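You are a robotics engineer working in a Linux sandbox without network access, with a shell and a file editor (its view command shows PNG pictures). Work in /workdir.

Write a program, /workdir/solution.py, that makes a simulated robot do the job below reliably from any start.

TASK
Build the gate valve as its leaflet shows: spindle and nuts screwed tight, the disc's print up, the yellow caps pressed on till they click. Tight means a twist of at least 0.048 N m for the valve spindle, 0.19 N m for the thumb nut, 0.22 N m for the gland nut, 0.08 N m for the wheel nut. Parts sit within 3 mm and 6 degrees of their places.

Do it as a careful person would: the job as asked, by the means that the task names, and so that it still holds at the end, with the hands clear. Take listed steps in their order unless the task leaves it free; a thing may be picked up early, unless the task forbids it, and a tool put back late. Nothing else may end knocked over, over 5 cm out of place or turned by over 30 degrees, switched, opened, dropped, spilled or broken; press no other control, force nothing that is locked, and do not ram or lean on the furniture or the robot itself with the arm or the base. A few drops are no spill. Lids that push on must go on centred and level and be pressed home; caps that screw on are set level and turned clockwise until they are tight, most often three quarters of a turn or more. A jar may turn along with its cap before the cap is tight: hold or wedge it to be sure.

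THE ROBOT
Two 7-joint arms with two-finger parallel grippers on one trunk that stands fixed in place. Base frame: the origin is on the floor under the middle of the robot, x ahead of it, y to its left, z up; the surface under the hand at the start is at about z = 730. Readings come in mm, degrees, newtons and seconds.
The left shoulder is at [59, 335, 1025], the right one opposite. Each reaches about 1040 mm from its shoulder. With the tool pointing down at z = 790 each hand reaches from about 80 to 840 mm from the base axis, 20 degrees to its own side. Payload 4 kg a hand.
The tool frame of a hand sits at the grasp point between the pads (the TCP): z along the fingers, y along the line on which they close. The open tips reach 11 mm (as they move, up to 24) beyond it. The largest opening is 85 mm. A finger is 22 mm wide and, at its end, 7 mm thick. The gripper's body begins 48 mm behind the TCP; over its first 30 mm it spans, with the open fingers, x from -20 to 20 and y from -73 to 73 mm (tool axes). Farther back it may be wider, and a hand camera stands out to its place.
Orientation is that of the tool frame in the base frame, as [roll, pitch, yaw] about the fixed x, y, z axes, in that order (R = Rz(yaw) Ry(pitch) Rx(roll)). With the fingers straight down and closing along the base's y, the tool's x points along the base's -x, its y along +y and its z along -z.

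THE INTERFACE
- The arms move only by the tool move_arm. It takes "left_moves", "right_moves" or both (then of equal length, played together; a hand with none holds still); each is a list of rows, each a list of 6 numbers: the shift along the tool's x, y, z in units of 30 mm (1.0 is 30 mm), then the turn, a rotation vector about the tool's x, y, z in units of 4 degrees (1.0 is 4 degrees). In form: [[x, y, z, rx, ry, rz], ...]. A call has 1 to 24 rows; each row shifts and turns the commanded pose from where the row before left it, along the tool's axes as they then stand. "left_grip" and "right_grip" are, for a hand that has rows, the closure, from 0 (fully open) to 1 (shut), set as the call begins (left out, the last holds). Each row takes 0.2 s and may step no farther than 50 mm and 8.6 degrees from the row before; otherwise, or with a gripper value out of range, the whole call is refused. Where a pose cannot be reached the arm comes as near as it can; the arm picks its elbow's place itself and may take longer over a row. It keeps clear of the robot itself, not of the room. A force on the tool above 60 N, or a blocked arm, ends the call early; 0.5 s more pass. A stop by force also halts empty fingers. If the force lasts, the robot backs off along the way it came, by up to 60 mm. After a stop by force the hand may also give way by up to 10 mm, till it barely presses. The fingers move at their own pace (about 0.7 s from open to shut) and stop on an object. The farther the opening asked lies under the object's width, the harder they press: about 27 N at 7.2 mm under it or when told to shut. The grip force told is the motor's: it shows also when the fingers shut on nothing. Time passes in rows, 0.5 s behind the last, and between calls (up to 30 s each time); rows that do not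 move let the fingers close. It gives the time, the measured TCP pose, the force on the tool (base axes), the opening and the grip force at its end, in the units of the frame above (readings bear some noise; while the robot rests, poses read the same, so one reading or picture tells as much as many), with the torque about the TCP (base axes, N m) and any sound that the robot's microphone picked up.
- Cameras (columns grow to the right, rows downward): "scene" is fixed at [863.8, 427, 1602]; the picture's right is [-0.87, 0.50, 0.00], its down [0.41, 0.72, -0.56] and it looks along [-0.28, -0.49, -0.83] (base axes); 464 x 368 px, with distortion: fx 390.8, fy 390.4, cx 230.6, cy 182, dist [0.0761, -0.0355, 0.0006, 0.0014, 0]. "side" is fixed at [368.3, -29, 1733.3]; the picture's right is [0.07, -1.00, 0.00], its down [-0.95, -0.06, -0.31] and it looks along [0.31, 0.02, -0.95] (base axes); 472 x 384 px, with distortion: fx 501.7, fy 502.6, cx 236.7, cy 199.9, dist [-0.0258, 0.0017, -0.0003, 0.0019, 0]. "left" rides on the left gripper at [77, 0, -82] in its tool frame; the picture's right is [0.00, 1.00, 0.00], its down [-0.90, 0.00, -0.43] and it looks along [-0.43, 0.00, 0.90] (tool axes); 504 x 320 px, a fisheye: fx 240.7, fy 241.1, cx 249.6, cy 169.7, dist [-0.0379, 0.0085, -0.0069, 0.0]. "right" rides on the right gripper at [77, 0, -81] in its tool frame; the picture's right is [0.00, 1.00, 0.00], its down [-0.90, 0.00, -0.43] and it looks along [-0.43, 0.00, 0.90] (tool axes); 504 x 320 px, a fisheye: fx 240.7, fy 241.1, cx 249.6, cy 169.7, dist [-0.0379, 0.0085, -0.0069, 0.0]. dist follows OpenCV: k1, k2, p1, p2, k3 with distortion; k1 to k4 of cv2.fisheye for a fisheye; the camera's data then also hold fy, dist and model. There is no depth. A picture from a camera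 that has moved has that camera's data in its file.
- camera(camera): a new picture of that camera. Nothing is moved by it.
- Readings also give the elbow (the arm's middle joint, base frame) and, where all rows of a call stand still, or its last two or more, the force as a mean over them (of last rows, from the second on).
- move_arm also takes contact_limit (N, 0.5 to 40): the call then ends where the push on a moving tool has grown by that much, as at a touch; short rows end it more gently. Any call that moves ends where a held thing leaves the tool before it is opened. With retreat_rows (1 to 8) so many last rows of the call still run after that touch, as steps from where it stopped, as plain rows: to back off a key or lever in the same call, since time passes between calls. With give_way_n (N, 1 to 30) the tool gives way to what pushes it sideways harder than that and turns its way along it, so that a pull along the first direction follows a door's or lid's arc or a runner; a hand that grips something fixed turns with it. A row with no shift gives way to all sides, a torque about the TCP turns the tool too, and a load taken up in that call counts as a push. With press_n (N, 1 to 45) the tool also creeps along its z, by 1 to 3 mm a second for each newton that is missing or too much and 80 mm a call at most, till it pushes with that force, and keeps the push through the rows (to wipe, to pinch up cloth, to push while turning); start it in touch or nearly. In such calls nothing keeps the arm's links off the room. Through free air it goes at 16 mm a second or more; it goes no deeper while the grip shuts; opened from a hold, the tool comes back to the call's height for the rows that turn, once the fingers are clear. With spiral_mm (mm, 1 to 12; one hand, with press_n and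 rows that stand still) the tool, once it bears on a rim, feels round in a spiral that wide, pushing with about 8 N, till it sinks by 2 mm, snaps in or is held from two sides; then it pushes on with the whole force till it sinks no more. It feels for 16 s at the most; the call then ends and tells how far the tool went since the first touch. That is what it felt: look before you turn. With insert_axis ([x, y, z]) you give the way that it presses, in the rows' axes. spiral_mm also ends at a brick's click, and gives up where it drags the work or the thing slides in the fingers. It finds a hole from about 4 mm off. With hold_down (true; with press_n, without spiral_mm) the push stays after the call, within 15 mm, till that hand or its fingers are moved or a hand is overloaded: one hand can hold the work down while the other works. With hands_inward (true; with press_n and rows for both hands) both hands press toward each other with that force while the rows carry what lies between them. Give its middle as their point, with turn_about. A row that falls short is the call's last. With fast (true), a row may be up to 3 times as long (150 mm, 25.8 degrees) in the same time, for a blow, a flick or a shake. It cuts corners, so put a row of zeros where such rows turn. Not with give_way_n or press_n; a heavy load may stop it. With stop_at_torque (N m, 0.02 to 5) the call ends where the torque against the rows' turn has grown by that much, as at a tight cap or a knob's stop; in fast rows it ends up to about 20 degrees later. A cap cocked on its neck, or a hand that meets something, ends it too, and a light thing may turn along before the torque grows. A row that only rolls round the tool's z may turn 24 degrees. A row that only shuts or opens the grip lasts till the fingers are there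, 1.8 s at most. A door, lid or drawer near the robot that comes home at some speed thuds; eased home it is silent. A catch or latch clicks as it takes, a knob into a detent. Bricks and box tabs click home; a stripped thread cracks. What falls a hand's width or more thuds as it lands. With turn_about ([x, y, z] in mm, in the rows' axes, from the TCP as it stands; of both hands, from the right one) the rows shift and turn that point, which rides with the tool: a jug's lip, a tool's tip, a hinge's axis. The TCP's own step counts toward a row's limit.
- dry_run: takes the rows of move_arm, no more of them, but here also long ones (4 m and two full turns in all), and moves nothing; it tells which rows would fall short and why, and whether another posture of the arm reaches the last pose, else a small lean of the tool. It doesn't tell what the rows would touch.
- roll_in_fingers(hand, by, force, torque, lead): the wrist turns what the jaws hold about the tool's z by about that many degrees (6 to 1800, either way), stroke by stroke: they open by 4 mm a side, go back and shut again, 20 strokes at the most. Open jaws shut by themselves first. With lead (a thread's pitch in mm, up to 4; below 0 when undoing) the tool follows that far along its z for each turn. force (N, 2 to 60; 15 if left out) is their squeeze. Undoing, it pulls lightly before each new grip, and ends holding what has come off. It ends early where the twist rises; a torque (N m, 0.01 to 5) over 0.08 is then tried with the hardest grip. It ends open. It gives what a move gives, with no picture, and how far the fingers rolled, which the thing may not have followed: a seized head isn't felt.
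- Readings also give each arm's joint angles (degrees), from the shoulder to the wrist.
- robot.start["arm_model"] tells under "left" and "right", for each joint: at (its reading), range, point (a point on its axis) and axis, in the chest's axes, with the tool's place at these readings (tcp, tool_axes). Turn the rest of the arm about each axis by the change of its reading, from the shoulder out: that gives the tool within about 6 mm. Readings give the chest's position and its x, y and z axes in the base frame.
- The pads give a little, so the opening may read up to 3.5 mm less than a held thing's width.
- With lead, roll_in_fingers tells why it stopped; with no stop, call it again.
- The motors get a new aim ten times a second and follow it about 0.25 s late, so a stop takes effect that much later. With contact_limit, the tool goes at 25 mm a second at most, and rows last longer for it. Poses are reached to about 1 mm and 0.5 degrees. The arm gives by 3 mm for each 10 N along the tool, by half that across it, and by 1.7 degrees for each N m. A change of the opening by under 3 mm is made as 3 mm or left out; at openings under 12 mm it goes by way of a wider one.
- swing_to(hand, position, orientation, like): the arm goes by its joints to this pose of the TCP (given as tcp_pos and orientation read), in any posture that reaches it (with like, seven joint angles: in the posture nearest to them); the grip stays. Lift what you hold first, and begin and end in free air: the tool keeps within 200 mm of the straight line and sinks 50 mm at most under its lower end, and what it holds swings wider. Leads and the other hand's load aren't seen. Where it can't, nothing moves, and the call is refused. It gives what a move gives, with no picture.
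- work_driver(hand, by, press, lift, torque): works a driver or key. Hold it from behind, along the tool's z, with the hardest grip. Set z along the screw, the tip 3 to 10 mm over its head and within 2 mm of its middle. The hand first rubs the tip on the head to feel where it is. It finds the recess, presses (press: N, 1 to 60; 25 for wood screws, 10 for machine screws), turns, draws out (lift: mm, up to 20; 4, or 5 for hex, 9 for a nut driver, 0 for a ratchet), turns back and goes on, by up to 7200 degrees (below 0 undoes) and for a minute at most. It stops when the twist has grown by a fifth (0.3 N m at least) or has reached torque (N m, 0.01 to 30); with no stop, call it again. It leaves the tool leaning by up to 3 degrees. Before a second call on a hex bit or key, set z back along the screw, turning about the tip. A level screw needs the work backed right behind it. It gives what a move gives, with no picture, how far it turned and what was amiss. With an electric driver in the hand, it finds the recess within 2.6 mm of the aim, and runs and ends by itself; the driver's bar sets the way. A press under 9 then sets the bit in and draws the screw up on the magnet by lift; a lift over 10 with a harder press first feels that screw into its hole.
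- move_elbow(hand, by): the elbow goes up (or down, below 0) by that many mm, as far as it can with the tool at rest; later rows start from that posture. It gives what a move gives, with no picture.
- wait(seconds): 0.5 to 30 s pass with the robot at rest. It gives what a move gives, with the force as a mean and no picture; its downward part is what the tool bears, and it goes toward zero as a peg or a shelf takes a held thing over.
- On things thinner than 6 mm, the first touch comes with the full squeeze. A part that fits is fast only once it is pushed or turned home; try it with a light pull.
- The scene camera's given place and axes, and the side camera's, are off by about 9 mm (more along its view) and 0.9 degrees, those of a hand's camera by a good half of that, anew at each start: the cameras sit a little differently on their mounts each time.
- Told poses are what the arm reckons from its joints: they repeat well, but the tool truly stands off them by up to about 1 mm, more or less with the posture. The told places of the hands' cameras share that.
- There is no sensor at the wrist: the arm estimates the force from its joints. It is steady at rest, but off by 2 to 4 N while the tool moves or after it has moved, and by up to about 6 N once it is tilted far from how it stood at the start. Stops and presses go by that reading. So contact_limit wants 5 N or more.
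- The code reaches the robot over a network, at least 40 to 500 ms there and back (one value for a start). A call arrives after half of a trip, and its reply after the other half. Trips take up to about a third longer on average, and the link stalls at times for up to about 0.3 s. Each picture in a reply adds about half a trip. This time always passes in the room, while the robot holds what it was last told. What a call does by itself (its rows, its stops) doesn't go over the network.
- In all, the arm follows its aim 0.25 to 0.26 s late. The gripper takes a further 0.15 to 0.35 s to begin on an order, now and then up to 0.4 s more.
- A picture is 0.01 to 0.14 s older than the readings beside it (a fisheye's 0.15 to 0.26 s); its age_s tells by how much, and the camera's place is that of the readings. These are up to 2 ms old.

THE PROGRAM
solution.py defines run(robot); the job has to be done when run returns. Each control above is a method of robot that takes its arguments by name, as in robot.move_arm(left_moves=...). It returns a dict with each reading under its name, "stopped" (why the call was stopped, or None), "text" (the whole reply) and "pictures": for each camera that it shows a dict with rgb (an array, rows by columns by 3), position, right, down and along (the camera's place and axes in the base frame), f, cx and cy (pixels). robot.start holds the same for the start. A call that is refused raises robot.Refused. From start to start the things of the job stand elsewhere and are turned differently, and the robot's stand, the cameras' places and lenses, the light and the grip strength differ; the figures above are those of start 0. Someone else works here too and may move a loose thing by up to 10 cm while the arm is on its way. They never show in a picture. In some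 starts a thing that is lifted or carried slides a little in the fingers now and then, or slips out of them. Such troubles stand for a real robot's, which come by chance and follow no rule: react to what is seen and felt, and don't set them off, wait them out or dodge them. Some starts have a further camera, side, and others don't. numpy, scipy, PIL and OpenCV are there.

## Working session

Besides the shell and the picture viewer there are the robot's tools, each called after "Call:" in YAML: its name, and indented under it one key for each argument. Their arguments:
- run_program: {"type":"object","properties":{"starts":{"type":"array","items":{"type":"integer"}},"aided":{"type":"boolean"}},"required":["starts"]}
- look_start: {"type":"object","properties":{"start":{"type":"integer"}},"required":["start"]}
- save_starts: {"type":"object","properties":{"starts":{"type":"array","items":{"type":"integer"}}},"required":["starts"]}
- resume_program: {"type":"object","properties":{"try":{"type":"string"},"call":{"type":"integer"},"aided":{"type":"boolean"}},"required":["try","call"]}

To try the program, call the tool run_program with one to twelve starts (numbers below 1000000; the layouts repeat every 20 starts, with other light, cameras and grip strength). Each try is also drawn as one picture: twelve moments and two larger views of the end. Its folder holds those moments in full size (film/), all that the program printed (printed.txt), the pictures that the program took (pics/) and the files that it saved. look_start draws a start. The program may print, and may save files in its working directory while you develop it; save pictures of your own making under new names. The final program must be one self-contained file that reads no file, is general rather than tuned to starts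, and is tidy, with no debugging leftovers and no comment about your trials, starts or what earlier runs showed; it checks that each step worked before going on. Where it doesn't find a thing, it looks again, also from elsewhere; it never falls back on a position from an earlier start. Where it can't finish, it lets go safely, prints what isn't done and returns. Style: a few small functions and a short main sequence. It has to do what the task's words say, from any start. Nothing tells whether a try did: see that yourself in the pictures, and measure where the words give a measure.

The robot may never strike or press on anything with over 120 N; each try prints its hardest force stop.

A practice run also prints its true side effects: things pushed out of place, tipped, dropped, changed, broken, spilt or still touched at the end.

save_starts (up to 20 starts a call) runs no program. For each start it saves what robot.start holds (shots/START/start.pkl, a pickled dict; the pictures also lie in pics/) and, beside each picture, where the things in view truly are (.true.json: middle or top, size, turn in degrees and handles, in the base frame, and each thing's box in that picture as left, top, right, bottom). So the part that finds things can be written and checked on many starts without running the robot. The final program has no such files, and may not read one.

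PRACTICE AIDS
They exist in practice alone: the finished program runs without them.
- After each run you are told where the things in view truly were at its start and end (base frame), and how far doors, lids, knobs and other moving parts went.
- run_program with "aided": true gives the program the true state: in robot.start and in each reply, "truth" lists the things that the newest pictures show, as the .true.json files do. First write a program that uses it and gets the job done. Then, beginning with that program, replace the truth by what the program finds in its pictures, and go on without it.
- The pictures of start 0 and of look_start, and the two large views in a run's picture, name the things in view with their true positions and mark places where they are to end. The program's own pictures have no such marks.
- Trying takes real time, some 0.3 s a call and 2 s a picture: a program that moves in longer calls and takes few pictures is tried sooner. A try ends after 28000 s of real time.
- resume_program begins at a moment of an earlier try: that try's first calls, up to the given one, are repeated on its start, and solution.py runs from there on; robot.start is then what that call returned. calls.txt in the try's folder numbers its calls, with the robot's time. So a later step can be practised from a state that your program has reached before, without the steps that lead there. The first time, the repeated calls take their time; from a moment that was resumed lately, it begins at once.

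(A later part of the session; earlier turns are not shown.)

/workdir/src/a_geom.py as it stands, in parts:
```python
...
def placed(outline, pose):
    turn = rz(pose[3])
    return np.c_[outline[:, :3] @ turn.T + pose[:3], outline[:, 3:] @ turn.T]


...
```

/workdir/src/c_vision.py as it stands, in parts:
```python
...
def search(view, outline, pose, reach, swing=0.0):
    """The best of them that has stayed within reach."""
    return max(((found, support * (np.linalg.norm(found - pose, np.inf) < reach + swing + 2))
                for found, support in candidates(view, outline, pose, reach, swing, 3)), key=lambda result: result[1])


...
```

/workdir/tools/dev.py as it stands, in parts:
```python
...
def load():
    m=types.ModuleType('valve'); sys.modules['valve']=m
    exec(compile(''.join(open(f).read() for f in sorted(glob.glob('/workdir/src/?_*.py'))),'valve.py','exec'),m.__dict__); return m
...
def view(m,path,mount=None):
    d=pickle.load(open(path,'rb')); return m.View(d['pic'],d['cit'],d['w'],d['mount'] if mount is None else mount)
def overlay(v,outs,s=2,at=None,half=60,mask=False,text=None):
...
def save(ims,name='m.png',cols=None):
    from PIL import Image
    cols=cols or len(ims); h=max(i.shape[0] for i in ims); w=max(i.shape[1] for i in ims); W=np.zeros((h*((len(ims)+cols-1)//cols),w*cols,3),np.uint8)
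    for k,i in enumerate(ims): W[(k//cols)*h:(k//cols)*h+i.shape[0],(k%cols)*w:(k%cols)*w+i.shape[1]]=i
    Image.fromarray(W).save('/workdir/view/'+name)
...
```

Call:
run_program:
  starts: [21,22,23,24,25]
  aided: true

```text
start 21: the program ran to its end; ended at 992 s after 521 calls; force stops 0; side effects: none; picture: runs/034_start21/film.png
truly, at the start (base frame, mm): gate wedge middle [742.0, 285.0, 785.0], turned -84.0 degrees; thrust washer middle [755.0, 173.0, 757.0], turned -84.0 degrees; bonnet gasket middle [590.0, 214.0, 758.0], turned -84.0 degrees; valve bonnet middle [592.0, 30.0, 762.0], turned -103.0 degrees; bonnet washer middle [758.0, -195.0, 757.0], turned -91.0 degrees; bonnet washer middle [703.0, -194.0, 757.0], turned -91.0 degrees; packing ring middle [667.0, 277.0, 757.0], turned -84.0 degrees; packing ring middle [673.0, 223.0, 757.0], turned -84.0 degrees; packing ring middle [678.0, 169.0, 757.0], turned -84.0 degrees; packing gland middle [648.0, -194.0, 754.0], turned -91.0 degrees; spare handwheel middle [554.0, -97.0, 734.0], turned -79.0 degrees; wheel disc middle [647.0, -248.0, 757.0], turned -91.0 degrees; valve spindle middle [750.0, 226.0, 807.0], turned -84.0 degrees; thumb nut middle [757.0, -249.0, 755.0], turned -91.0 degrees; stud cap middle [757.0, -303.0, 755.0], turned -91.0 degrees; thumb nut middle [702.0, -248.0, 755.0], turned -91.0 degrees
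truly, at the end (base frame, mm): gate wedge middle [739.0, -20.0, 787.0], turned -90.0 degrees; thrust washer middle [759.0, -20.0, 804.0], turned -76.0 degrees; bonnet gasket middle [741.0, -20.0, 810.0], turned -90.0 degrees; valve bonnet middle [738.0, -19.0, 846.0], turned -90.0 degrees; bonnet washer middle [758.0, -195.0, 757.0], turned -91.0 degrees; bonnet washer middle [703.0, -194.0, 757.0], turned -91.0 degrees; packing ring middle [667.0, 277.0, 757.0], turned -84.0 degrees; packing ring middle [673.0, 223.0, 757.0], turned -84.0 degrees; packing ring middle [678.0, 169.0, 757.0], turned -84.0 degrees; packing gland middle [648.0, -194.0, 754.0], turned -91.0 degrees; spare handwheel middle [554.0, -97.0, 734.0], turned -79.0 degrees; wheel disc middle [647.0, -248.0, 757.0], turned -91.0 degrees; valve spindle middle [738.0, -20.0, 865.0], turned -90.0 degrees; thumb nut middle [757.0, -249.0, 755.0], turned -91.0 degrees; stud cap middle [757.0, -303.0, 755.0], turned -91.0 degrees; thumb nut middle [702.0, -248.0, 755.0], turned -91.0 degrees
#205 the thrust washer does not go on; trying again
#256 the thrust washer does not go on; trying again
#418 the bonnet does not go on; trying again
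#481 the bonnet does not go on; trying again
end #521 t992

start 22: the program ran to its end; ended at 925 s after 487 calls; force stops 0; side effects: none; picture: runs/034_start22/film.png
truly, at the start (base frame, mm): gate wedge middle [747.0, 306.0, 785.0], turned -95.0 degrees; thrust washer middle [739.0, 193.0, 757.0], turned -95.0 degrees; bonnet gasket middle [585.0, 266.0, 758.0], turned -95.0 degrees; valve bonnet middle [589.0, 18.0, 762.0], turned -79.0 degrees; bonnet washer middle [727.0, -224.0, 757.0], turned -83.0 degrees; bonnet washer middle [672.0, -230.0, 757.0], turned -83.0 degrees; packing ring middle [672.0, 312.0, 757.0], turned -95.0 degrees; packing ring middle [667.0, 258.0, 757.0], turned -95.0 degrees; packing ring middle [662.0, 204.0, 757.0], turned -95.0 degrees; packing gland middle [618.0, -237.0, 754.0], turned -83.0 degrees; spare handwheel middle [578.0, -124.0, 734.0], turned -96.0 degrees; wheel disc middle [624.0, -290.0, 757.0], turned -83.0 degrees; valve spindle middle [743.0, 246.0, 807.0], turned -95.0 degrees; thumb nut middle [733.0, -277.0, 755.0], turned -83.0 degrees; stud cap middle [740.0, -331.0, 755.0], turned -83.0 degrees; thumb nut middle [679.0, -284.0, 755.0], turned -83.0 degrees
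truly, at the end (base frame, mm): gate wedge middle [739.0, -21.0, 787.0], turned -90.0 degrees; thrust washer middle [761.0, -15.0, 809.0], turned -130.0 degrees; bonnet gasket middle [741.0, -20.0, 811.0], turned -90.0 degrees; valve bonnet middle [739.0, -20.0, 845.0], turned -90.0 degrees; bonnet washer middle [727.0, -224.0, 757.0], turned -83.0 degrees; bonnet washer middle [672.0, -230.0, 757.0], turned -83.0 degrees; packing ring middle [672.0, 312.0, 757.0], turned -95.0 degrees; packing ring middle [667.0, 258.0, 757.0], turned -95.0 degrees; packing ring middle [662.0, 204.0, 757.0], turned -95.0 degrees; packing gland middle [618.0, -237.0, 754.0], turned -83.0 degrees; spare handwheel middle [578.0, -124.0, 734.0], turned -96.0 degrees; wheel disc middle [624.0, -290.0, 757.0], turned -83.0 degrees; valve spindle middle [738.0, -20.0, 865.0], turned -90.0 degrees; thumb nut middle [733.0, -277.0, 755.0], turned -83.0 degrees; stud cap middle [740.0, -331.0, 755.0], turned -83.0 degrees; thumb nut middle [679.0, -284.0, 755.0], turned -83.0 degrees
#198 the gasket does not go on; trying again
#386 the bonnet does not go on; trying again
end #487 t925

start 23: the program ran to its end; ended at 1039 s after 598 calls; force stops 0; side effects: none; picture: runs/034_start23/film.png
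truly, at the start (base frame, mm): gate wedge middle [769.0, 284.0, 785.0], turned -90.0 degrees; thrust washer middle [769.0, 171.0, 757.0], turned -90.0 degrees; bonnet gasket middle [610.0, 230.0, 758.0], turned -90.0 degrees; valve bonnet middle [616.0, 26.0, 762.0], turned -88.0 degrees; bonnet washer middle [789.0, -251.0, 757.0], turned -93.0 degrees; bonnet washer middle [734.0, -248.0, 757.0], turned -93.0 degrees; packing ring middle [693.0, 283.0, 757.0], turned -90.0 degrees; packing ring middle [693.0, 229.0, 757.0], turned -90.0 degrees; packing ring middle [692.0, 175.0, 757.0], turned -90.0 degrees; packing gland middle [679.0, -245.0, 754.0], turned -93.0 degrees; spare handwheel middle [563.0, -108.0, 734.0], turned -68.0 degrees; wheel disc middle [676.0, -299.0, 757.0], turned -93.0 degrees; valve spindle middle [770.0, 224.0, 807.0], turned -90.0 degrees; thumb nut middle [786.0, -305.0, 755.0], turned -93.0 degrees; stud cap middle [783.0, -358.0, 755.0], turned -93.0 degrees; thumb nut middle [731.0, -302.0, 755.0], turned -93.0 degrees
truly, at the end (base frame, mm): gate wedge middle [740.0, -21.0, 787.0], turned -90.0 degrees; thrust washer middle [759.0, -11.0, 812.0], turned 137.0 degrees; bonnet gasket middle [741.0, -20.0, 809.0], turned -90.0 degrees; valve bonnet middle [739.0, -21.0, 845.0], turned -90.0 degrees; bonnet washer middle [789.0, -251.0, 757.0], turned -93.0 degrees; bonnet washer middle [734.0, -248.0, 757.0], turned -93.0 degrees; packing ring middle [693.0, 283.0, 757.0], turned -90.0 degrees; packing ring middle [693.0, 229.0, 757.0], turned -90.0 degrees; packing ring middle [692.0, 175.0, 757.0], turned -90.0 degrees; packing gland middle [679.0, -245.0, 754.0], turned -93.0 degrees; spare handwheel middle [563.0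, -108.0, 734.0], turned -68.0 degrees; wheel disc middle [676.0, -299.0, 757.0], turned -93.0 degrees; valve spindle middle [738.0, -21.0, 865.0], turned -89.0 degrees; thumb nut middle [786.0, -305.0, 755.0], turned -93.0 degrees; stud cap middle [783.0, -358.0, 755.0], turned -93.0 degrees; thumb nut middle [731.0, -302.0, 755.0], turned -93.0 degrees
#231 the thrust washer does not go on; trying again
#282 the thrust washer does not go on; trying again
#397 the bonnet does not go on; trying again
#466 the bonnet does not go on; trying again
#560 the bonnet does not go on; trying again
end #598 t1039

start 24: the program ran to its end; ended at 983 s after 505 calls; force stops 0; side effects: none; picture: runs/034_start24/film.png
truly, at the start (base frame, mm): gate wedge middle [742.0, 274.0, 785.0], turned -98.0 degrees; thrust washer middle [729.0, 162.0, 757.0], turned -98.0 degrees; bonnet gasket middle [578.0, 241.0, 758.0], turned -98.0 degrees; valve bonnet middle [590.0, 39.0, 762.0], turned -95.0 degrees; bonnet washer middle [761.0, -268.0, 757.0], turned -100.0 degrees; bonnet washer middle [707.0, -259.0, 757.0], turned -100.0 degrees; packing ring middle [667.0, 284.0, 757.0], turned -98.0 degrees; packing ring middle [660.0, 230.0, 757.0], turned -98.0 degrees; packing ring middle [653.0, 177.0, 757.0], turned -98.0 degrees; packing gland middle [653.0, -249.0, 754.0], turned -100.0 degrees; spare handwheel middle [609.0, -159.0, 734.0], turned -88.0 degrees; wheel disc middle [644.0, -302.0, 757.0], turned -100.0 degrees; valve spindle middle [736.0, 215.0, 807.0], turned -98.0 degrees; thumb nut middle [752.0, -321.0, 755.0], turned -100.0 degrees; stud cap middle [742.0, -375.0, 755.0], turned -100.0 degrees; thumb nut middle [698.0, -312.0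, 755.0], turned -100.0 degrees
truly, at the end (base frame, mm): gate wedge middle [740.0, -19.0, 787.0], turned -90.0 degrees; thrust washer middle [743.0, -19.0, 835.0], turned -108.0 degrees; bonnet gasket middle [751.0, -19.0, 809.0], turned -78.0 degrees; valve bonnet middle [590.0, 42.0, 762.0], turned -133.0 degrees; bonnet washer middle [761.0, -268.0, 757.0], turned -100.0 degrees; bonnet washer middle [707.0, -259.0, 757.0], turned -100.0 degrees; packing ring middle [667.0, 284.0, 757.0], turned -98.0 degrees; packing ring middle [660.0, 230.0, 757.0], turned -98.0 degrees; packing ring middle [653.0, 177.0, 757.0], turned -98.0 degrees; packing gland middle [653.0, -249.0, 754.0], turned -100.0 degrees; spare handwheel middle [609.0, -159.0, 734.0], turned -88.0 degrees; wheel disc middle [644.0, -302.0, 757.0], turned -100.0 degrees; valve spindle middle [744.0, -19.0, 865.0], turned -90.0 degrees; thumb nut middle [752.0, -321.0, 755.0], turned -100.0 degrees; stud cap middle [742.0, -375.0, 755.0], turned -100.0 degrees; thumb nut middle [698.0, -312.0, 755.0], turned -100.0 degrees
#271 the bonnet does not go on; trying again
#336 the bonnet does not go on; trying again
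#430 the bonnet does not go on; trying again
#493 the bonnet does not go on
#500 Stopped: the bonnet could not be put on. Not done: bonnet.
end #505 t983

start 25: the program ran to its end; ended at 818 s after 454 calls; force stops 0; side effects: none; picture: runs/034_start25/film.png
truly, at the start (base frame, mm): gate wedge middle [789.0, 281.0, 785.0], turned -120.0 degrees; thrust washer middle [733.0, 183.0, 757.0], turned -120.0 degrees; bonnet gasket middle [624.0, 314.0, 758.0], turned -120.0 degrees; valve bonnet middle [595.0, 26.0, 762.0], turned -90.0 degrees; bonnet washer middle [789.0, -318.0, 757.0], turned -128.0 degrees; bonnet washer middle [746.0, -284.0, 757.0], turned -128.0 degrees; packing ring middle [723.0, 319.0, 757.0], turned -120.0 degrees; packing ring middle [696.0, 272.0, 757.0], turned -120.0 degrees; packing ring middle [668.0, 225.0, 757.0], turned -120.0 degrees; packing gland middle [702.0, -250.0, 754.0], turned -128.0 degrees; spare handwheel middle [592.0, -112.0, 734.0], turned -62.0 degrees; wheel disc middle [669.0, -293.0, 757.0], turned -128.0 degrees; valve spindle middle [760.0, 229.0, 807.0], turned -120.0 degrees; thumb nut middle [756.0, -361.0, 755.0], turned -128.0 degrees; stud cap middle [722.0, -403.0, 755.0], turned -128.0 degrees; thumb nut middle [712.0, -327.0, 755.0], turned -128.0 degrees
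truly, at the end (base frame, mm): gate wedge middle [740.0, -20.0, 787.0], turned -90.0 degrees; thrust washer middle [739.0, -19.0, 836.0], turned -180.0 degrees; bonnet gasket middle [740.0, -20.0, 809.0], turned 90.0 degrees; valve bonnet middle [740.0, -20.0, 843.0], turned -91.0 degrees; bonnet washer middle [789.0, -318.0, 757.0], turned -128.0 degrees; bonnet washer middle [746.0, -284.0, 757.0], turned -128.0 degrees; packing ring middle [723.0, 318.0, 757.0], turned -120.0 degrees; packing ring middle [695.0, 272.0, 757.0], turned -120.0 degrees; packing ring middle [668.0, 225.0, 757.0], turned -120.0 degrees; packing gland middle [702.0, -250.0, 754.0], turned -128.0 degrees; spare handwheel middle [592.0, -112.0, 734.0], turned -62.0 degrees; wheel disc middle [669.0, -293.0, 757.0], turned -128.0 degrees; valve spindle middle [740.0, -20.0, 865.0], turned -90.0 degrees; thumb nut middle [756.0, -361.0, 755.0], turned -128.0 degrees; stud cap middle [722.0, -403.0, 755.0], turned -128.0 degrees; thumb nut middle [712.0, -327.0, 755.0], turned -128.0 degrees
#206 the thrust washer does not go on; trying again
#257 the thrust washer does not go on; trying again
#416 the bonnet does not go on; trying again
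end #454 t818
```

```bash
cd /workdir; cut -c1-150 runs/034_start25/trace.txt | head -150
```

```text
#10 t24 search survey v10 d[ 27.84 -42.18   0.   -38.19] s0.86
#22 t43 search survey v22 d[-0.09 -1.68  0.    0.8 ] s0.54
#22 t43 calibrate True mount[ 2.58 -3.55 -6.72 -0.46 -0.27 -0.16] tray[ 690.04 -309.    748.    -38.04] valve[741.58 -20.66 730.    -0.11]
#29 t53 search survey v29 d[ 30.85  10.69   0.   -30.2 ] s0.70
#41 t73 search survey v41 d[ 2.    2.15  0.   -0.01] s0.58
#41 t73 calibrate True mount[-1.59  4.91 -5.27  0.26  0.2   0.22] tray[687.74 275.36 748.   -30.39] valve[738.95 -20.67 730.    -0.  ]
#41 t73 ==== 0 wedge
#45 t78 search take_aim v45 d[-1.55  1.    0.    0.  ] s0.88
#50 t88 search approach v50 d[0.49 0.45 0.   0.  ] s0.93
#55 t95 fetch wedge w18.5 h-58 point[-46.35   0.    71.8 ] later-27
#59 t104 search see_in_hand v59 d[ 0.23 -0.25  0.    0.  ] s0.94
#61 t107 lower feel_down z802.0 (-0.0) xy[-0.05 -0.3 ] F[ 2.1  0.8 -0.3]
#62 t111 lower feel_down z749.5 (+1.5) xy[ 0.1  -1.29] F[3.7 0.9 1.2]
#65 t114 search check_seat v65 d[-3.18  0.12  0.    0.  ] s0.96
#65 t114 ==== 1 spindle
#69 t119 search take_aim v69 d[-3.56  0.23  0.    0.  ] s0.93
#74 t129 search approach v74 d[0.73 0.92 0.   0.  ] s1.00
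#79 t137 fetch spindle w10.0 h-56 point[-57.34   0.    86.01] later-25
#84 t149 lower feel_down z819.3 (+0.3) xy[ 1.01 -0.65] F[ 2.3 -0.1  1.1]
#85 t150 lower feel_down z813.9 (+1.9) xy[ 1.03 -0.1 ] F[2.8 0.5 2.9]
#128 t326 lower touch z833.3 (+2.6) xy[ 0.29 -0.15] F[1.  1.8 5.2]
#129 t327 touch -0.7 
#136 t349 ==== 2 gasket
#140 t358 bright_spot v140 d[2.6 3.6] c19
#140 t358 search take_aim v140 d[0.24 0.5  0.   0.  ] s0.96
#145 t369 search approach v145 d[-0.63 -0.67  0.   -0.04] s0.99
#150 t377 fetch gasket w58.0 h60 point[-7.24  0.   16.79] later-90
#154 t388 search see_in_hand v154 d[-0.18 -0.53  0.    0.01] s0.86
#156 t391 lower feel_down z919.4 (+0.4) xy[ 0.29 -0.25] F[0.6 1.5 1.1]
#159 t401 lower feel_down z819.7 (-0.3) xy[-0.26  0.29] F[0.1 1.6 0.4]
#162 t404 search check_seat v162 d[ 0.62 -0.4   0.    0.2 ] s0.92
#162 t404 ==== 3 thrust washer
#166 t411 bright_spot v166 d[1.4 4.2] c14
#171 t418 search approach v171 d[-0.59 -0.4   0.    0.  ] s1.00
#176 t425 fetch thrust washer w21.6 h-20 point[-6.44  0.   20.84] later-27
#180 t431 search see_in_hand v180 d[ 0.04 -0.82  0.    0.  ] s0.94
#182 t434 lower feel_down z923.9 (+4.9) xy[ 0.09 -1.07] F[1.9 0.9 7.9]
#184 t437 lower feel_down z923.9 (+5.0) xy[ 0.93 -0.44] F[1.4 0.3 8.4]
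#186 t439 lower feel_down z923.7 (+4.7) xy[ 0.2  -0.41] F[ 2.3  0.2 10. ]
#188 t441 lower feel_down z923.7 (+4.8) xy[ 0.03 -0.27] F[ 2.7  0.2 11.4]
#190 t444 lower feel_down z923.6 (+4.6) xy[ 1.32 -0.88] F[ 1.5  1.4 12.9]
#192 t446 lower feel_down z923.2 (+4.2) xy[ 0.25 -0.15] F[ 1.9  0.7 13.9]
#194 t448 lower feel_down z922.6 (+3.7) xy[-0.3  -0.52] F[ 0.5  1.2 13.5]
#196 t450 lower feel_down z921.8 (+2.9) xy[ 0.9  -0.16] F[ 1.6 -0.3 12.6]
#198 t452 lower feel_down z921.6 (+2.7) xy[-0.38  0.26] F[ 2.3 -1.2 10.6]
#200 t454 lower feel_down z921.6 (+2.7) xy[0.67 0.56] F[ 5.7 -0.9  7.7]
#202 t456 lower feel_down z922.0 (+3.1) xy[-0.1   0.52] F[6.9 1.3 5.9]
#204 t458 lower feel_down z921.9 (+2.9) xy[-1.11 -1.75] F[2.3 2.  6.8]
#206 t460 lower feel_down z922.0 (+3.1) xy[ 0.4  -0.37] F[ 1.3 -0.4  5.1]
#206 t460 PRINT the thrust washer does not go on; trying again
#211 t471 lower put_back z757.4 (+2.4) xy[0.36 0.51] F[ 2.1 -0.7  5.6]
#217 t479 bright_spot v217 d[1.4 2.8] c12
#222 t488 search approach v222 d[-1.03  0.77  0.    0.  ] s0.98
#227 t496 fetch thrust washer w21.6 h5 point[-7.29 -0.   20.45] later-27
#231 t503 search see_in_hand v231 d[ 0.42 -0.91  0.    0.  ] s0.92
#233 t506 lower feel_down z923.7 (+4.7) xy[0.57 0.24] F[2.9 0.9 5.9]
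#235 t509 lower feel_down z923.7 (+5.1) xy[ 1.17 -0.31] F[2.2 0.2 8.2]
#237 t511 lower feel_down z923.6 (+5.0) xy[ 0.65 -0.17] F[ 1.6  0.9 10.7]
#239 t514 lower feel_down z923.2 (+4.6) xy[ 0.18 -0.78] F[ 0.4  1.7 12.7]
#241 t516 lower feel_down z921.6 (+2.9) xy[ 0.39 -0.53] F[ 2.2  1.9 13.4]
#243 t518 lower feel_down z921.6 (+2.9) xy[0.1  0.42] F[ 1.3  2.1 12. ]
#245 t520 lower feel_down z921.5 (+2.8) xy[ 0.28 -0.4 ] F[1.  1.4 9.9]
#247 t522 lower feel_down z921.5 (+2.9) xy[ 0.3  -0.37] F[-0.1 -0.7  9. ]
#249 t524 lower feel_down z921.6 (+2.9) xy[ 0.43 -0.39] F[ 1.2 -2.   7. ]
#251 t526 lower feel_down z921.4 (+2.7) xy[0.38 0.59] F[ 6.  -2.2  3.8]
#253 t528 lower feel_down z922.1 (+3.4) xy[-0.66 -2.85] F[0.6 1.4 5.3]
#255 t530 lower feel_down z922.2 (+3.5) xy[ 0.27 -0.37] F[2.  0.5 4.3]
#257 t532 lower feel_down z921.7 (+3.0) xy[ 0.76 -0.49] F[1.3 1.5 3.1]
#257 t532 PRINT the thrust washer does not go on; trying again
#262 t543 lower put_back z757.3 (+2.3) xy[ 0.62 -0.63] F[4.8 0.  4.6]
#268 t550 bright_spot v268 d[-3.2 -3. ] c12
#273 t557 search approach v273 d[-0.42 -0.39  0.    0.  ] s0.98
#278 t564 fetch thrust washer w21.6 h5 point[-7.07 -0.   20.87] later-27
#282 t570 search see_in_hand v282 d[ 0.78 -0.62  0.    0.  ] s0.94
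#284 t573 lower feel_down z923.9 (+4.9) xy[ 0.89 -0.46] F[1.  0.7 7.1]
#286 t575 lower feel_down z923.7 (+4.8) xy[ 0.25 -0.34] F[1.5 0.7 7.5]
#288 t578 lower feel_down z923.8 (+4.9) xy[ 1.11 -1.11] F[ 1.2  0.8 10.7]
#290 t580 lower feel_down z922.8 (+3.9) xy[ 0.24 -0.63] F[ 1.9  1.2 10.8]
#292 t582 lower feel_down z922.6 (+3.7) xy[ 0.01 -0.37] F[ 1.7  1.5 10.9]
#294 t584 lower feel_down z922.5 (+3.6) xy[ 0.71 -0.43] F[ 1.6  2.4 10.5]
#296 t586 lower feel_down z922.4 (+3.4) xy[1.27 0.07] F[ 1.5  1.5 10.7]
#298 t588 lower feel_down z922.6 (+3.7) xy[0.37 0.06] F[ 1.2  0.6 10.1]
#300 t590 lower feel_down z922.5 (+3.6) xy[0.37 0.59] F[ 1.7  0.4 10.5]
#302 t592 lower feel_down z922.2 (+3.2) xy[ 0.11 -0.49] F[ 2.9 -0.1 10.3]
#304 t595 lower feel_down z922.0 (+3.0) xy[0.26 0.01] F[4.  2.5 9.4]
#306 t596 lower feel_down z918.4 (-0.5) xy[-0.07 -0.08] F[1.5 0.3 1.5]
#309 t606 lower feel_down z848.0 (+2.0) xy[-1.27 -1.02] F[2.7 2.7 3.8]
#312 t609 search check_seat v312 d[-3.94 -2.26  0.    0.  ] s0.75
#312 t609 ==== 4 bonnet
#316 t612 bright_spot v316 d[2.6 0. ] c9
#316 t612 search take_aim v316 d[-0.3   0.24  0.    0.  ] s0.97
#320 t616 bright_spot v320 d[-1.6 -4. ] c13
#320 t616 search take_aim v320 d[-0.05  0.28  0.    0.  ] s0.99
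#324 t620 find bonnet [593.3   25.49 730.     0.05]
#329 t628 search approach v329 d[ 0.22 -0.13  0.    1.12] s0.84
#334 t634 fetch bonnet w25.6 h-26 point[-41.64   0.    65.18] later-27
#338 t639 search see_in_hand v338 d[-0.2  -0.52  0.    0.29] s0.71
#340 t642 lower feel_down z919.2 (+0.2) xy[ 0.65 -0.2 ] F[ 1.4  1.  -3.2]
#342 t646 lower feel_down z897.3 (+88.8) xy[ 0.58 -3.14] F[ 0.8  1.2 -0.4] STOP
#344 t650 lower feel_down z897.4 (+5.1) xy[ 0.46 -0.5 ] F[0.7 0.5 1.9]
#346 t652 lower feel_down z897.2 (+4.9) xy[ 0.24 -0.13] F[1.1 1.7 6.3]
#348 t655 lower feel_down z896.9 (+4.6) xy[ 0.97 -1.32] F[0.8 1.3 9.2]
#350 t657 lower feel_down z896.9 (+4.6) xy[ 0.43 -0.25] F[ 2.1  2.  10.4]
#352 t659 lower feel_down z896.3 (+4.0) xy[ 0.5 -0.8] F[ 1.8  0.7 11. ]
#354 t662 lower feel_down z896.2 (+3.9) xy[ 0.76 -0.2 ] F[ 2.6 -1.  11.3]
#356 t664 lower feel_down z896.3 (+4.0) xy[0.92 0.7 ] F[ 6.  -1.2  9.9]
#358 t666 lower feel_down z896.5 (+4.2) xy[0.23 0.95] F[ 5.5  2.8 11.2]
#360 t669 lower feel_down z895.8 (+3.5) xy[-0.16 -1.96] F[ 3.   2.9 12.2]
#362 t671 lower feel_down z895.9 (+3.6) xy[-1.51 -2.07] F[ 1.2  0.6 11.1]
#364 t673 lower feel_down z893.7 (+1.3) xy[ 1.59 -0.29] F[1.3 0.  9.6]
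#366 t677 lower feel_down z890.8 (+82.3) xy[ 8.38 -6.82] F[3.4 0.2 0.5] STOP
#368 t681 lower feel_down z885.2 (-0.6) xy[-0.28  1.43] F[ 2.9  0.5 -4.3]
#370 t684 lower feel_down z871.4 (+62.9) xy[ 0.73 -2.28] F[ 2.8  1.1 -0.1] STOP
#372 t687 lower feel_down z870.7 (+4.3) xy[ 1.67 -0.77] F[1.2 0.9 0.2]
#374 t690 lower feel_down z870.0 (+3.7) xy[ 0.64 -0.27] F[ 1.2  1.4 -0.3]
#377 t695 lower feel_down z868.4 (+2.1) xy[ 0.29 -0.2 ] F[2.3 1.  1.9]
#379 t698 lower feel_down z866.1 (-0.3) xy[0.68 0.09] F[ 1.6  1.2 -2. ]
#381 t703 lower feel_down z847.1 (+38.6) xy[ 0.59 -1.75] F[ 2.6 -0.8 -1.9] STOP
#383 t705 lower feel_down z847.1 (+5.0) xy[ 1.27 -0.59] F[-0.3  2.3  0.1]
#386 t710 lower feel_down z846.8 (+4.8) xy[-0.12 -0.77] F[3.4 2.3 1.2] STOP
#389 t716 lower feel_down z846.9 (+4.8) xy[0.34 0.18] F[2.1 1.4 4.9]
#391 t718 lower feel_down z846.7 (+4.6) xy[-0.82 -1.59] F[-0.7  0.2  6.4]
#393 t721 lower feel_down z846.9 (+4.8) xy[0.64 0.83] F[-2.1  0.3  8.5]
#395 t723 lower feel_down z846.9 (+4.8) xy[ 1.46 -0.36] F[ 1.5 -0.5  9.3]
#397 t725 lower feel_down z846.9 (+4.9) xy[ 1.26 -0.36] F[ 4.3  0.1 10.8]
#399 t728 lower feel_down z846.7 (+4.6) xy[-0.87  1.2 ] F[ 0.   3.3 14.3]
#402 t732 lower feel_down z846.4 (+4.4) xy[1.   0.88] F[-0.4  2.9  6. ]
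#404 t734 lower feel_down z846.3 (+4.2) xy[ 0.19 -0.65] F[-0.4  3.3  6.4]
#406 t737 lower feel_down z846.2 (+4.1) xy[-0.59 -1.86] F[-2.3 -0.9  7.8]
#408 t739 lower feel_down z846.1 (+4.0) xy[ 1.19 -0.04] F[ 1.4 -2.6  7.6]
#410 t742 lower feel_down z846.4 (+4.3) xy[0.8  1.27] F[2.3 0.3 7.6]
#412 t744 lower feel_down z846.3 (+4.2) xy[0.4  1.35] F[1.  4.5 9.4]
#414 t746 lower feel_down z846.4 (+4.3) xy[-0.12 -0.61] F[-0.4  4.7  9.8]
#416 t749 lower feel_down z846.2 (+4.1) xy[-0.69 -1.48] F[-2.6  2.8 11.1]
#416 t749 PRINT the bonnet does not go on; trying again
#422 t766 lower put_back z734.5 (+5.5) xy[-0.5   0.43] F[ 1.2  1.1 -2.2] STOP
#428 t773 bright_spot v428 d[ 1.2 -0.8] c29
#428 t773 search take_aim v428 d[-0.58  0.3   0.    0.  ] s0.99
#433 t780 search approach v433 d[-2.29  1.28  0.   -9.93] s0.92
#438 t786 fetch bonnet w25.6 h-35 point[-41.75   0.    65.2 ] later-27
#442 t793 search see_in_hand v442 d[-0.13 -0.71  0.    0.19] s0.78
#444 t796 lower feel_down z918.5 (-0.5) xy[-0.49  0.43] F[ 0.9  0.6 -4.5]
#446 t805 lower feel_down z811.4 (+2.9) xy[-0.98  0.39] F[ 2.  -0.4  0.9]
#449 t808 search check_seat v449 d[0.11 0.38 0.   0.4 ] s0.98
```

```bash
cd /workdir; cat > tools/tips.py <<'E'
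import sys; sys.path.insert(0,'/workdir/tools')
import dev,glob,re,pickle,numpy as np; m=dev.load()
ims=[]
for r in sys.argv[1:]:
    for l in open(f'/workdir/runs/{r}/trace.txt'):
        k=re.search(r'bright_spot v(\d+) (.*)',l)
        if k:
            n=int(k[1]); v=dev.view(m,f'/workdir/runs/{r}/v{n:04d}.pkl')
            t=pickle.load(open(f'/workdir/runs/{r}/t{n:04d}.pkl','rb')); s=[(x['centre'],x['tilt']) for x in t if x['name']=='valve spindle']
            print(r,n,k[2],s)
            ims.append(dev.overlay(v,[m.placed(m.arc(4.5,0,count=8),(740,-20,924,0))],4,(740,-20,924),32,text=r[-2:]+' '+str(n)))
dev.save(ims[:35],'m.png',7)
E
python3 tools/tips.py 034_start2{1,2,3,4,5}
```

```text
034_start21 140 d[2.6 1.4] c18 [([737.0, -20.0, 865.0], 2)]
034_start21 165 d[2.6 1.8] c22 [([737.0, -20.0, 865.0], 2)]
034_start21 216 d[2.6 1.4] c17 [([736.0, -20.0, 865.0], 3)]
034_start21 267 d[ 2. -4.] c10 [([736.0, -20.0, 865.0], 3)]
034_start21 271 d[1.2 2.2] c20 [([736.0, -20.0, 865.0], 3)]
034_start21 312 d[ 2.  -0.2] c14 [([735.0, -19.0, 865.0], 3)]
034_start21 429 d[ 2.  -0.2] c84 [([742.0, -20.0, 865.0], 1)]
034_start21 492 d[2.2 0.2] c75 [([742.0, -20.0, 865.0], 1)]
034_start22 140 d[ 3.  -0.2] c25 [([737.0, -21.0, 865.0], 2)]
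034_start22 209 d[3.2 0.2] c29 [([737.0, -21.0, 865.0], 2)]
034_start22 271 d[3.6 2.2] c27 [([737.0, -21.0, 865.0], 2)]
034_start22 331 d[1.2 4. ] c37 [([735.0, -17.0, 865.0], 4)]
034_start22 397 d[1.4 2.4] c20 [([735.0, -20.0, 865.0], 3)]
034_start23 140 d[3.6 0.6] c27 [([737.0, -20.0, 865.0], 2)]
034_start23 191 d[-1.4 -4.2] c23 [([737.0, -20.0, 865.0], 2)]
034_start23 242 d[-0.2 -4. ] c20 [([736.0, -20.0, 865.0], 3)]
034_start23 293 d[3.  0.8] c26 [([735.0, -20.0, 865.0], 3)]
034_start23 341 d[0.8 4.4] c22 [([735.0, -19.0, 865.0], 3)]
034_start23 409 d[3.6 0. ] c30 [([736.0, -21.0, 865.0], 3)]
034_start23 477 d[-3.4  1.8] c51 [([739.0, -19.0, 865.0], 1)]
034_start23 571 d[-1.2  0.2] c67 [([740.0, -20.0, 865.0], 0)]
034_start24 140 d[-3.8  2.4] c51 [([738.0, -19.0, 865.0], 2)]
034_start24 192 d[-4.2  1.4] c43 [([738.0, -19.0, 865.0], 2)]
034_start24 217 d[ 2.2 -0.6] c26 [([737.0, -21.0, 865.0], 2)]
034_start24 282 d[ 1.6 -0.4] c18 [([735.0, -19.0, 865.0], 4)]
034_start24 347 d[ 1.8 -0.8] c28 [([736.0, -21.0, 865.0], 3)]
034_start24 441 d[ 4.2 -0.6] c61 [([743.0, -20.0, 865.0], 2)]
034_start25 140 d[2.6 3.6] c19 [([736.0, -20.0, 865.0], 3)]
034_start25 166 d[1.4 4.2] c14 [([736.0, -20.0, 865.0], 3)]
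034_start25 217 d[1.4 2.8] c12 [([736.0, -20.0, 865.0], 3)]
034_start25 268 d[-3.2 -3. ] c12 [([736.0, -20.0, 865.0], 3)]
034_start25 316 d[2.6 0. ] c9 [([735.0, -25.0, 865.0], 5)]
034_start25 320 d[-1.6 -4. ] c13 [([735.0, -25.0, 865.0], 5)]
034_start25 428 d[ 1.2 -0.8] c29 [([742.0, -21.0, 865.0], 1)]
```

View /workdir/view/m.png

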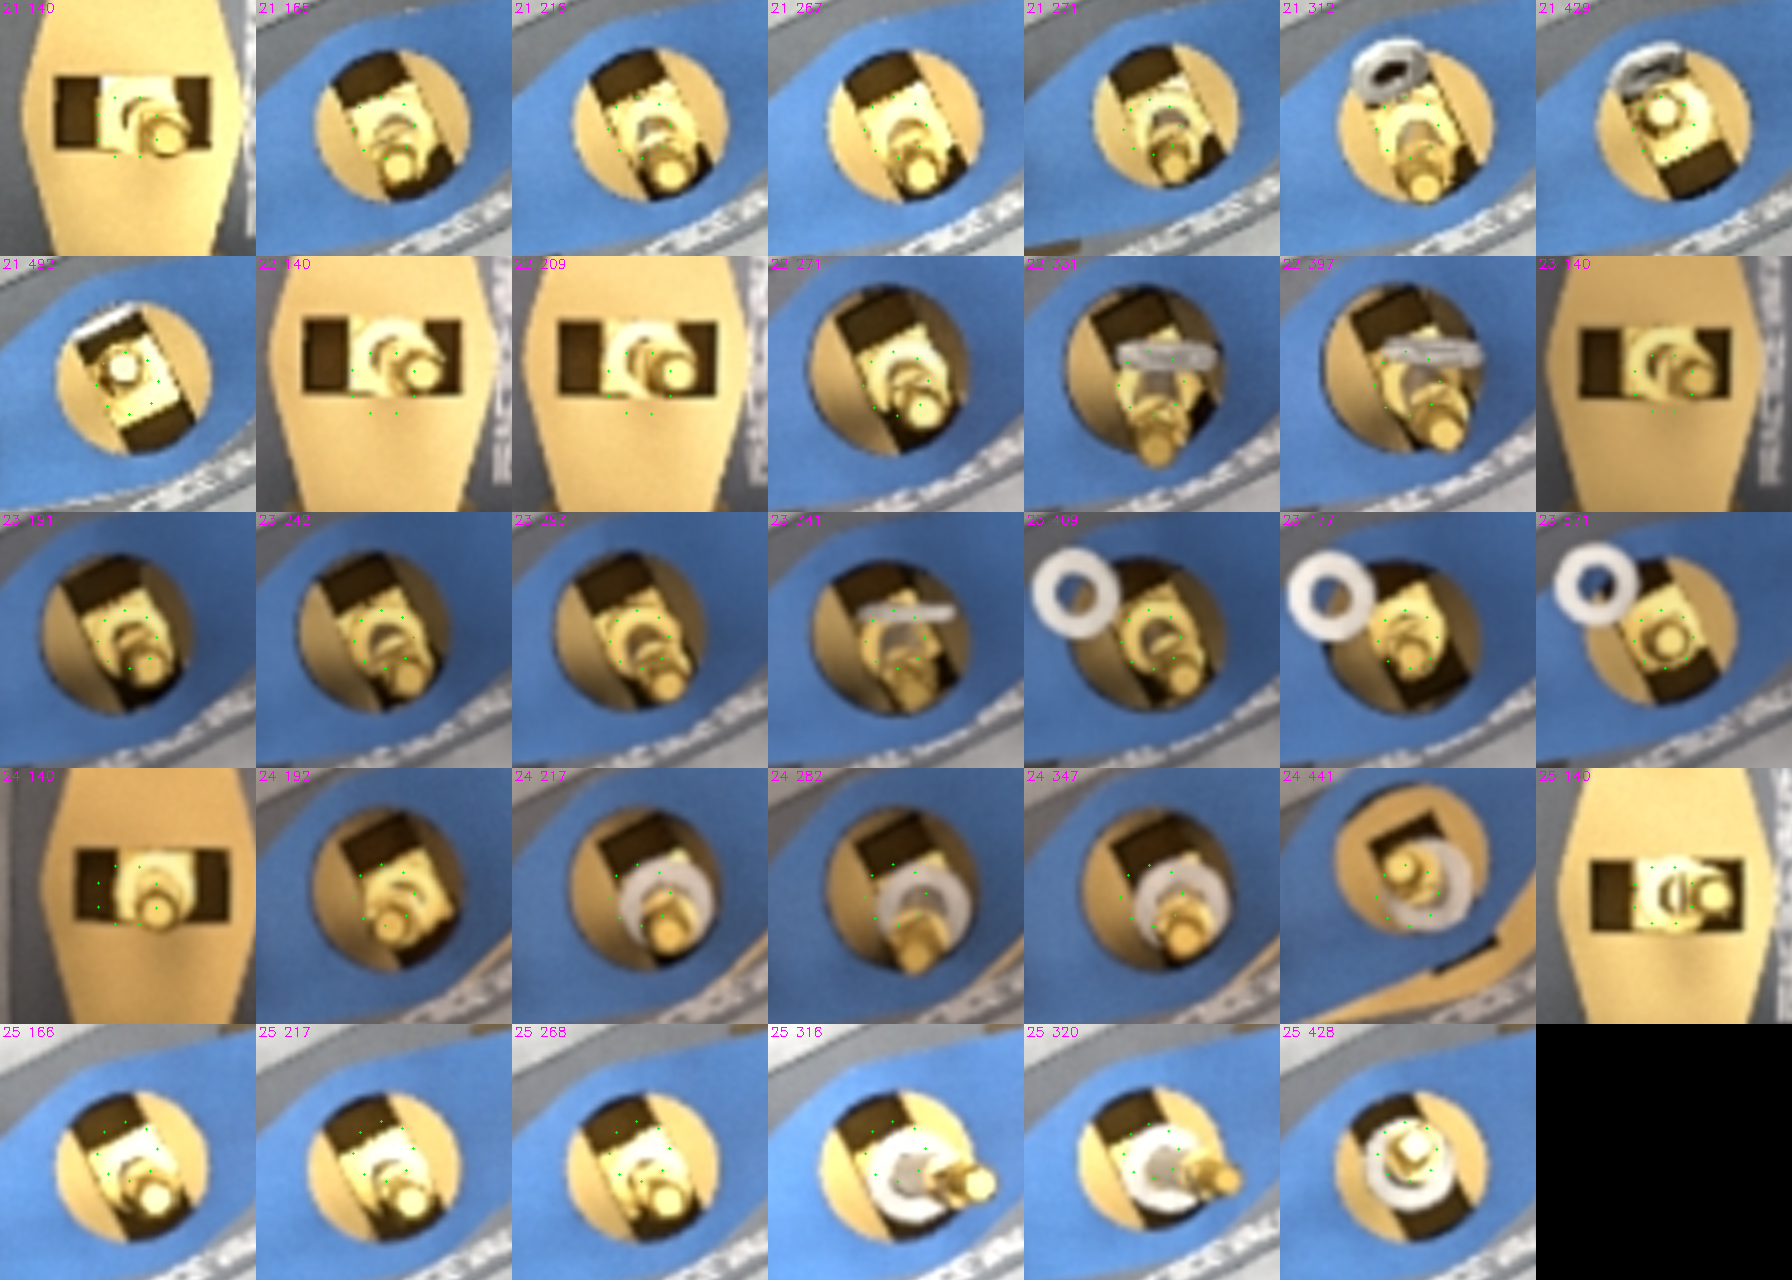

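```bash
cd /workdir; for s in 21 22 23 24 25; do ls -l --time-style=+%T runs/034_start$s/{src.py,ck0*.pkl,trace.txt} | awk '{printf "%s %s  ", substr($7,18), $6}'; echo; done; cat runs/0*/log.txt | grep -o "[^:;]*commanded pose[^;.]*" | sed 's/[0-9.]\+/N/g' | cut -c1-160 | sort | uniq -c | sort -rn | head; sed -n '85,92p' runs/034_start25/log.txt | cut -c1-230; grep -h -v "bright\|lower" runs/034_start2[1-4]/trace.txt | grep "calibrate\|survey\|touch\|find\|check_seat" | cut -c1-140
```

```text
ck00.pkl 19:25:40  ck01.pkl 19:26:31  ck02.pkl 19:32:11  ck03.pkl 19:33:32  ck04.pkl 19:40:06  src.py 19:24:19  trace.txt 19:50:07  
ck00.pkl 19:26:13  ck01.pkl 19:27:01  ck02.pkl 19:32:35  ck03.pkl 19:38:34  ck04.pkl 19:40:57  src.py 19:24:46  trace.txt 19:47:21  
ck00.pkl 19:25:38  ck01.pkl 19:26:31  ck02.pkl 19:31:57  ck03.pkl 19:34:14  ck04.pkl 19:40:39  src.py 19:24:19  trace.txt 19:51:10  
ck00.pkl 19:25:48  ck01.pkl 19:26:38  ck02.pkl 19:32:22  ck03.pkl 19:34:57  ck04.pkl 19:36:03  src.py 19:24:19  trace.txt 19:49:02  
ck00.pkl 19:25:38  ck01.pkl 19:26:30  ck02.pkl 19:31:57  ck03.pkl 19:33:20  ck04.pkl 19:39:27  src.py 19:24:17  trace.txt 19:45:10  
    129  the commanded pose now lies on the row's line, as far along as the tool got
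      4  the commanded pose is now the measured one
85 t150.0 move_arm left 3 {'contact_limit': 9} p 728.8 -16.8 916.9 o 179.9 -38.4 -25.1 F 2.8 0.5 2.9 T 0.01 0.13 -0.05 w 10.0 g 37.1 q 35 45 13 78 -20 21 12
86 t151.9 move_arm left 7 {} p 735.0 -12.0 916.8 o -179.6 -37.3 -80.1 F 2.1 2.1 2.8 T 0.16 -0.17 -0.01 w 10.0 g 36.8 q 6 60 -24 47 -14 59 71
87 t153.1 move_arm left 1 {'left_grip': 0.74} p 734.8 -12.8 915.7 o 180.0 -37.7 -79.8 F 0.7 1.4 0.1 T -0.08 0.13 -0.14 w 22.0 g 0.0 q 5 60 -24 47 -15 58 71
88 t156.3 move_arm left 13 {} p 728.3 -23.7 915.9 o -179.7 -37.9 24.8 F 1.9 -0.1 0.3 T 0.05 0.23 0.13 w 22.0 g 0.1 q 59 65 56 49 -18 59 -55
89 t157.0 move_arm left 1 {} p 728.4 -23.5 916.7 o -179.7 -37.9 24.8 F 1.2 -0.4 -0.5 T 0.12 0.10 0.13 w 22.0 g 0.1 q 59 65 56 49 -18 59 -55
90 t161.6 move_arm left 17 {'left_grip': 1.0} p 734.6 -12.2 916.6 o -179.6 -38.1 -80.1 F 2.8 2.1 1.4 T 0.14 -0.09 -0.15 w 10.0 g 36.1 q 4 61 -29 48 -10 57 69
91 t165.9 move_arm left 17 {'left_grip': 0.78} p 728.1 -24.0 916.9 o 179.7 -38.0 25.4 F 2.9 -0.9 0.2 T 0.17 0.26 0.20 w 18.9 g 0.0 q 58 64 53 50 -15 58 -57
92 t170.3 move_arm left 17 {'left_grip': 1.0} p 734.2 -11.9 916.0 o -179.8 -37.6 -80.3 F 0.5 2.0 1.7 T 0.25 -0.41 0.05 w 10.0 g 36.9 q 4 61 -29 47 -10 58 69
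#10 t20 search survey v10 d[ 6.99 16.3   0.   -0.38] s0.35
#22 t42 search survey v22 d[-5.59  9.27  0.    1.12] s0.36
#22 t42 calibrate True mount[ -1.94  -1.33 -19.03   0.04   0.2   -0.03] tray[ 671.77 -247.43  748.     -0.62] valve[739.93 -19.53 730.    -0
#29 t53 search survey v29 d[  6.99 -42.24   0.     5.88] s0.84
#41 t73 search survey v41 d[ 2.43  0.86  0.   -0.06] s0.86
#41 t73 calibrate True mount[ 2.04  2.93 -0.76  0.09 -0.26 -0.04] tray[664.61 222.22 748.     5.91] valve[740.07 -20.69 730.     0.  ]
#65 t115 search check_seat v65 d[-2.46 -0.02  0.    0.  ] s0.89
#129 t334 touch +0.2 
#161 t414 search check_seat v161 d[-0.53  1.01  0.    0.01] s0.92
#308 t641 search check_seat v308 d[0.24 1.06 0.   0.  ] s0.62
#316 t650 find bonnet [591.68  30.14 730.   -12.79]
#325 t664 find bonnet [640.39 -12.48 730.   -13.71]
#516 t982 search check_seat v516 d[-2.16  0.23  0.    2.91] s0.54
#10 t30 search survey v10 d[-17.11 -11.54   0.     6.54] s0.86
#22 t52 search survey v22 d[-1.82  9.24  0.   -0.52] s0.78
#22 t52 calibrate True mount[ 4.37 -0.48 -1.99  0.94  0.97 -0.41] tray[ 649.68 -286.68  748.      6.89] valve[740.68 -19.46 730.    -0.02]
#29 t62 search survey v29 d[ -1.26 -11.15   0.    -5.78] s0.74
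#41 t82 search survey v41 d[ 2.49 -5.68  0.   -0.47] s0.57
#41 t82 calibrate True mount[-0.13  2.09  5.68  0.52 -0.61 -0.43] tray[659.77 258.33 748.    -5.37] valve[740.27 -20.96 730.    -0.12]
#65 t123 search check_seat v65 d[-1.33 -1.15  0.    0.  ] s0.98
#129 t342 touch -0.3 
#267 t599 search check_seat v267 d[ 0.09  2.86  0.   -0.39] s0.44
#327 t684 search check_seat v327 d[-4.91  1.97  0.    0.  ] s0.67
#335 t694 find bonnet [588.74  16.52 730.    10.6 ]
#482 t915 search check_seat v482 d[-0.65 -1.28  0.    0.46] s0.60
#10 t20 search survey v10 d[ 41.84 -35.76   0.    -2.79] s0.89
#22 t38 search survey v22 d[-0.31 -2.49  0.    0.53] s0.65
#22 t38 calibrate True mount[-3.57 -1.72 -5.24 -0.41  0.24  0.05] tray[ 702.13 -299.09  748.     -2.79] valve[740.98 -18.48 730.    -0.  ]
#29 t49 search survey v29 d[ 23.86 -37.08   0.    -0.23] s0.60
#41 t69 search survey v41 d[ 0.17 -1.12  0.   -1.01] s0.57
#41 t69 calibrate True mount[-2.51 -0.17 -7.15  0.09 -0.02 -0.15] tray[684.86 229.04 748.    -0.42] valve[740.59 -21.   730.     0.07]
#65 t110 search check_seat v65 d[-0.88  0.12  0.    0.  ] s0.98
#129 t321 touch -0.3 
#187 t429 search check_seat v187 d[1.93 2.77 0.   3.48] s0.54
#337 t645 search check_seat v337 d[-4.39 -0.39  0.    0.  ] s0.58
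#345 t654 find bonnet [616.24  24.93 730.     2.15]
#593 t1029 search check_seat v593 d[-1.04 -0.59  0.    0.62] s0.59
#10 t26 search survey v10 d[ 12.07 -46.5    0.   -10.73] s0.96
#22 t49 search survey v22 d[ 3.04 -5.67  0.   -0.7 ] s0.81
#22 t49 calibrate True mount[-4.27  2.73  1.27 -0.19  0.04 -0.64] tray[ 668.22 -306.81  748.    -10.07] valve[740.55 -20.06 730.    -0.05]
#29 t61 search survey v29 d[ -2.41 -28.4    0.    -7.83] s0.84
#41 t83 search survey v41 d[ 2.02  6.6   0.   -0.13] s0.83
#41 t83 calibrate True mount[ 7.07  1.51 -1.22 -0.57 -0.27  0.03] tray[652.3  231.18 748.    -7.88] valve[739.87 -20.34 730.    -0.05]
#65 t125 search check_seat v65 d[-1.28  0.36  0.    0.  ] s0.93
#129 t348 touch -0.5 
#188 t468 search check_seat v188 d[1.61 4.1  0.   2.05] s0.52
#213 t513 search check_seat v213 d[-3.26 -0.4   0.    0.  ] s0.94
#221 t522 find bonnet [589.71  38.83 730.    -5.2 ]
```

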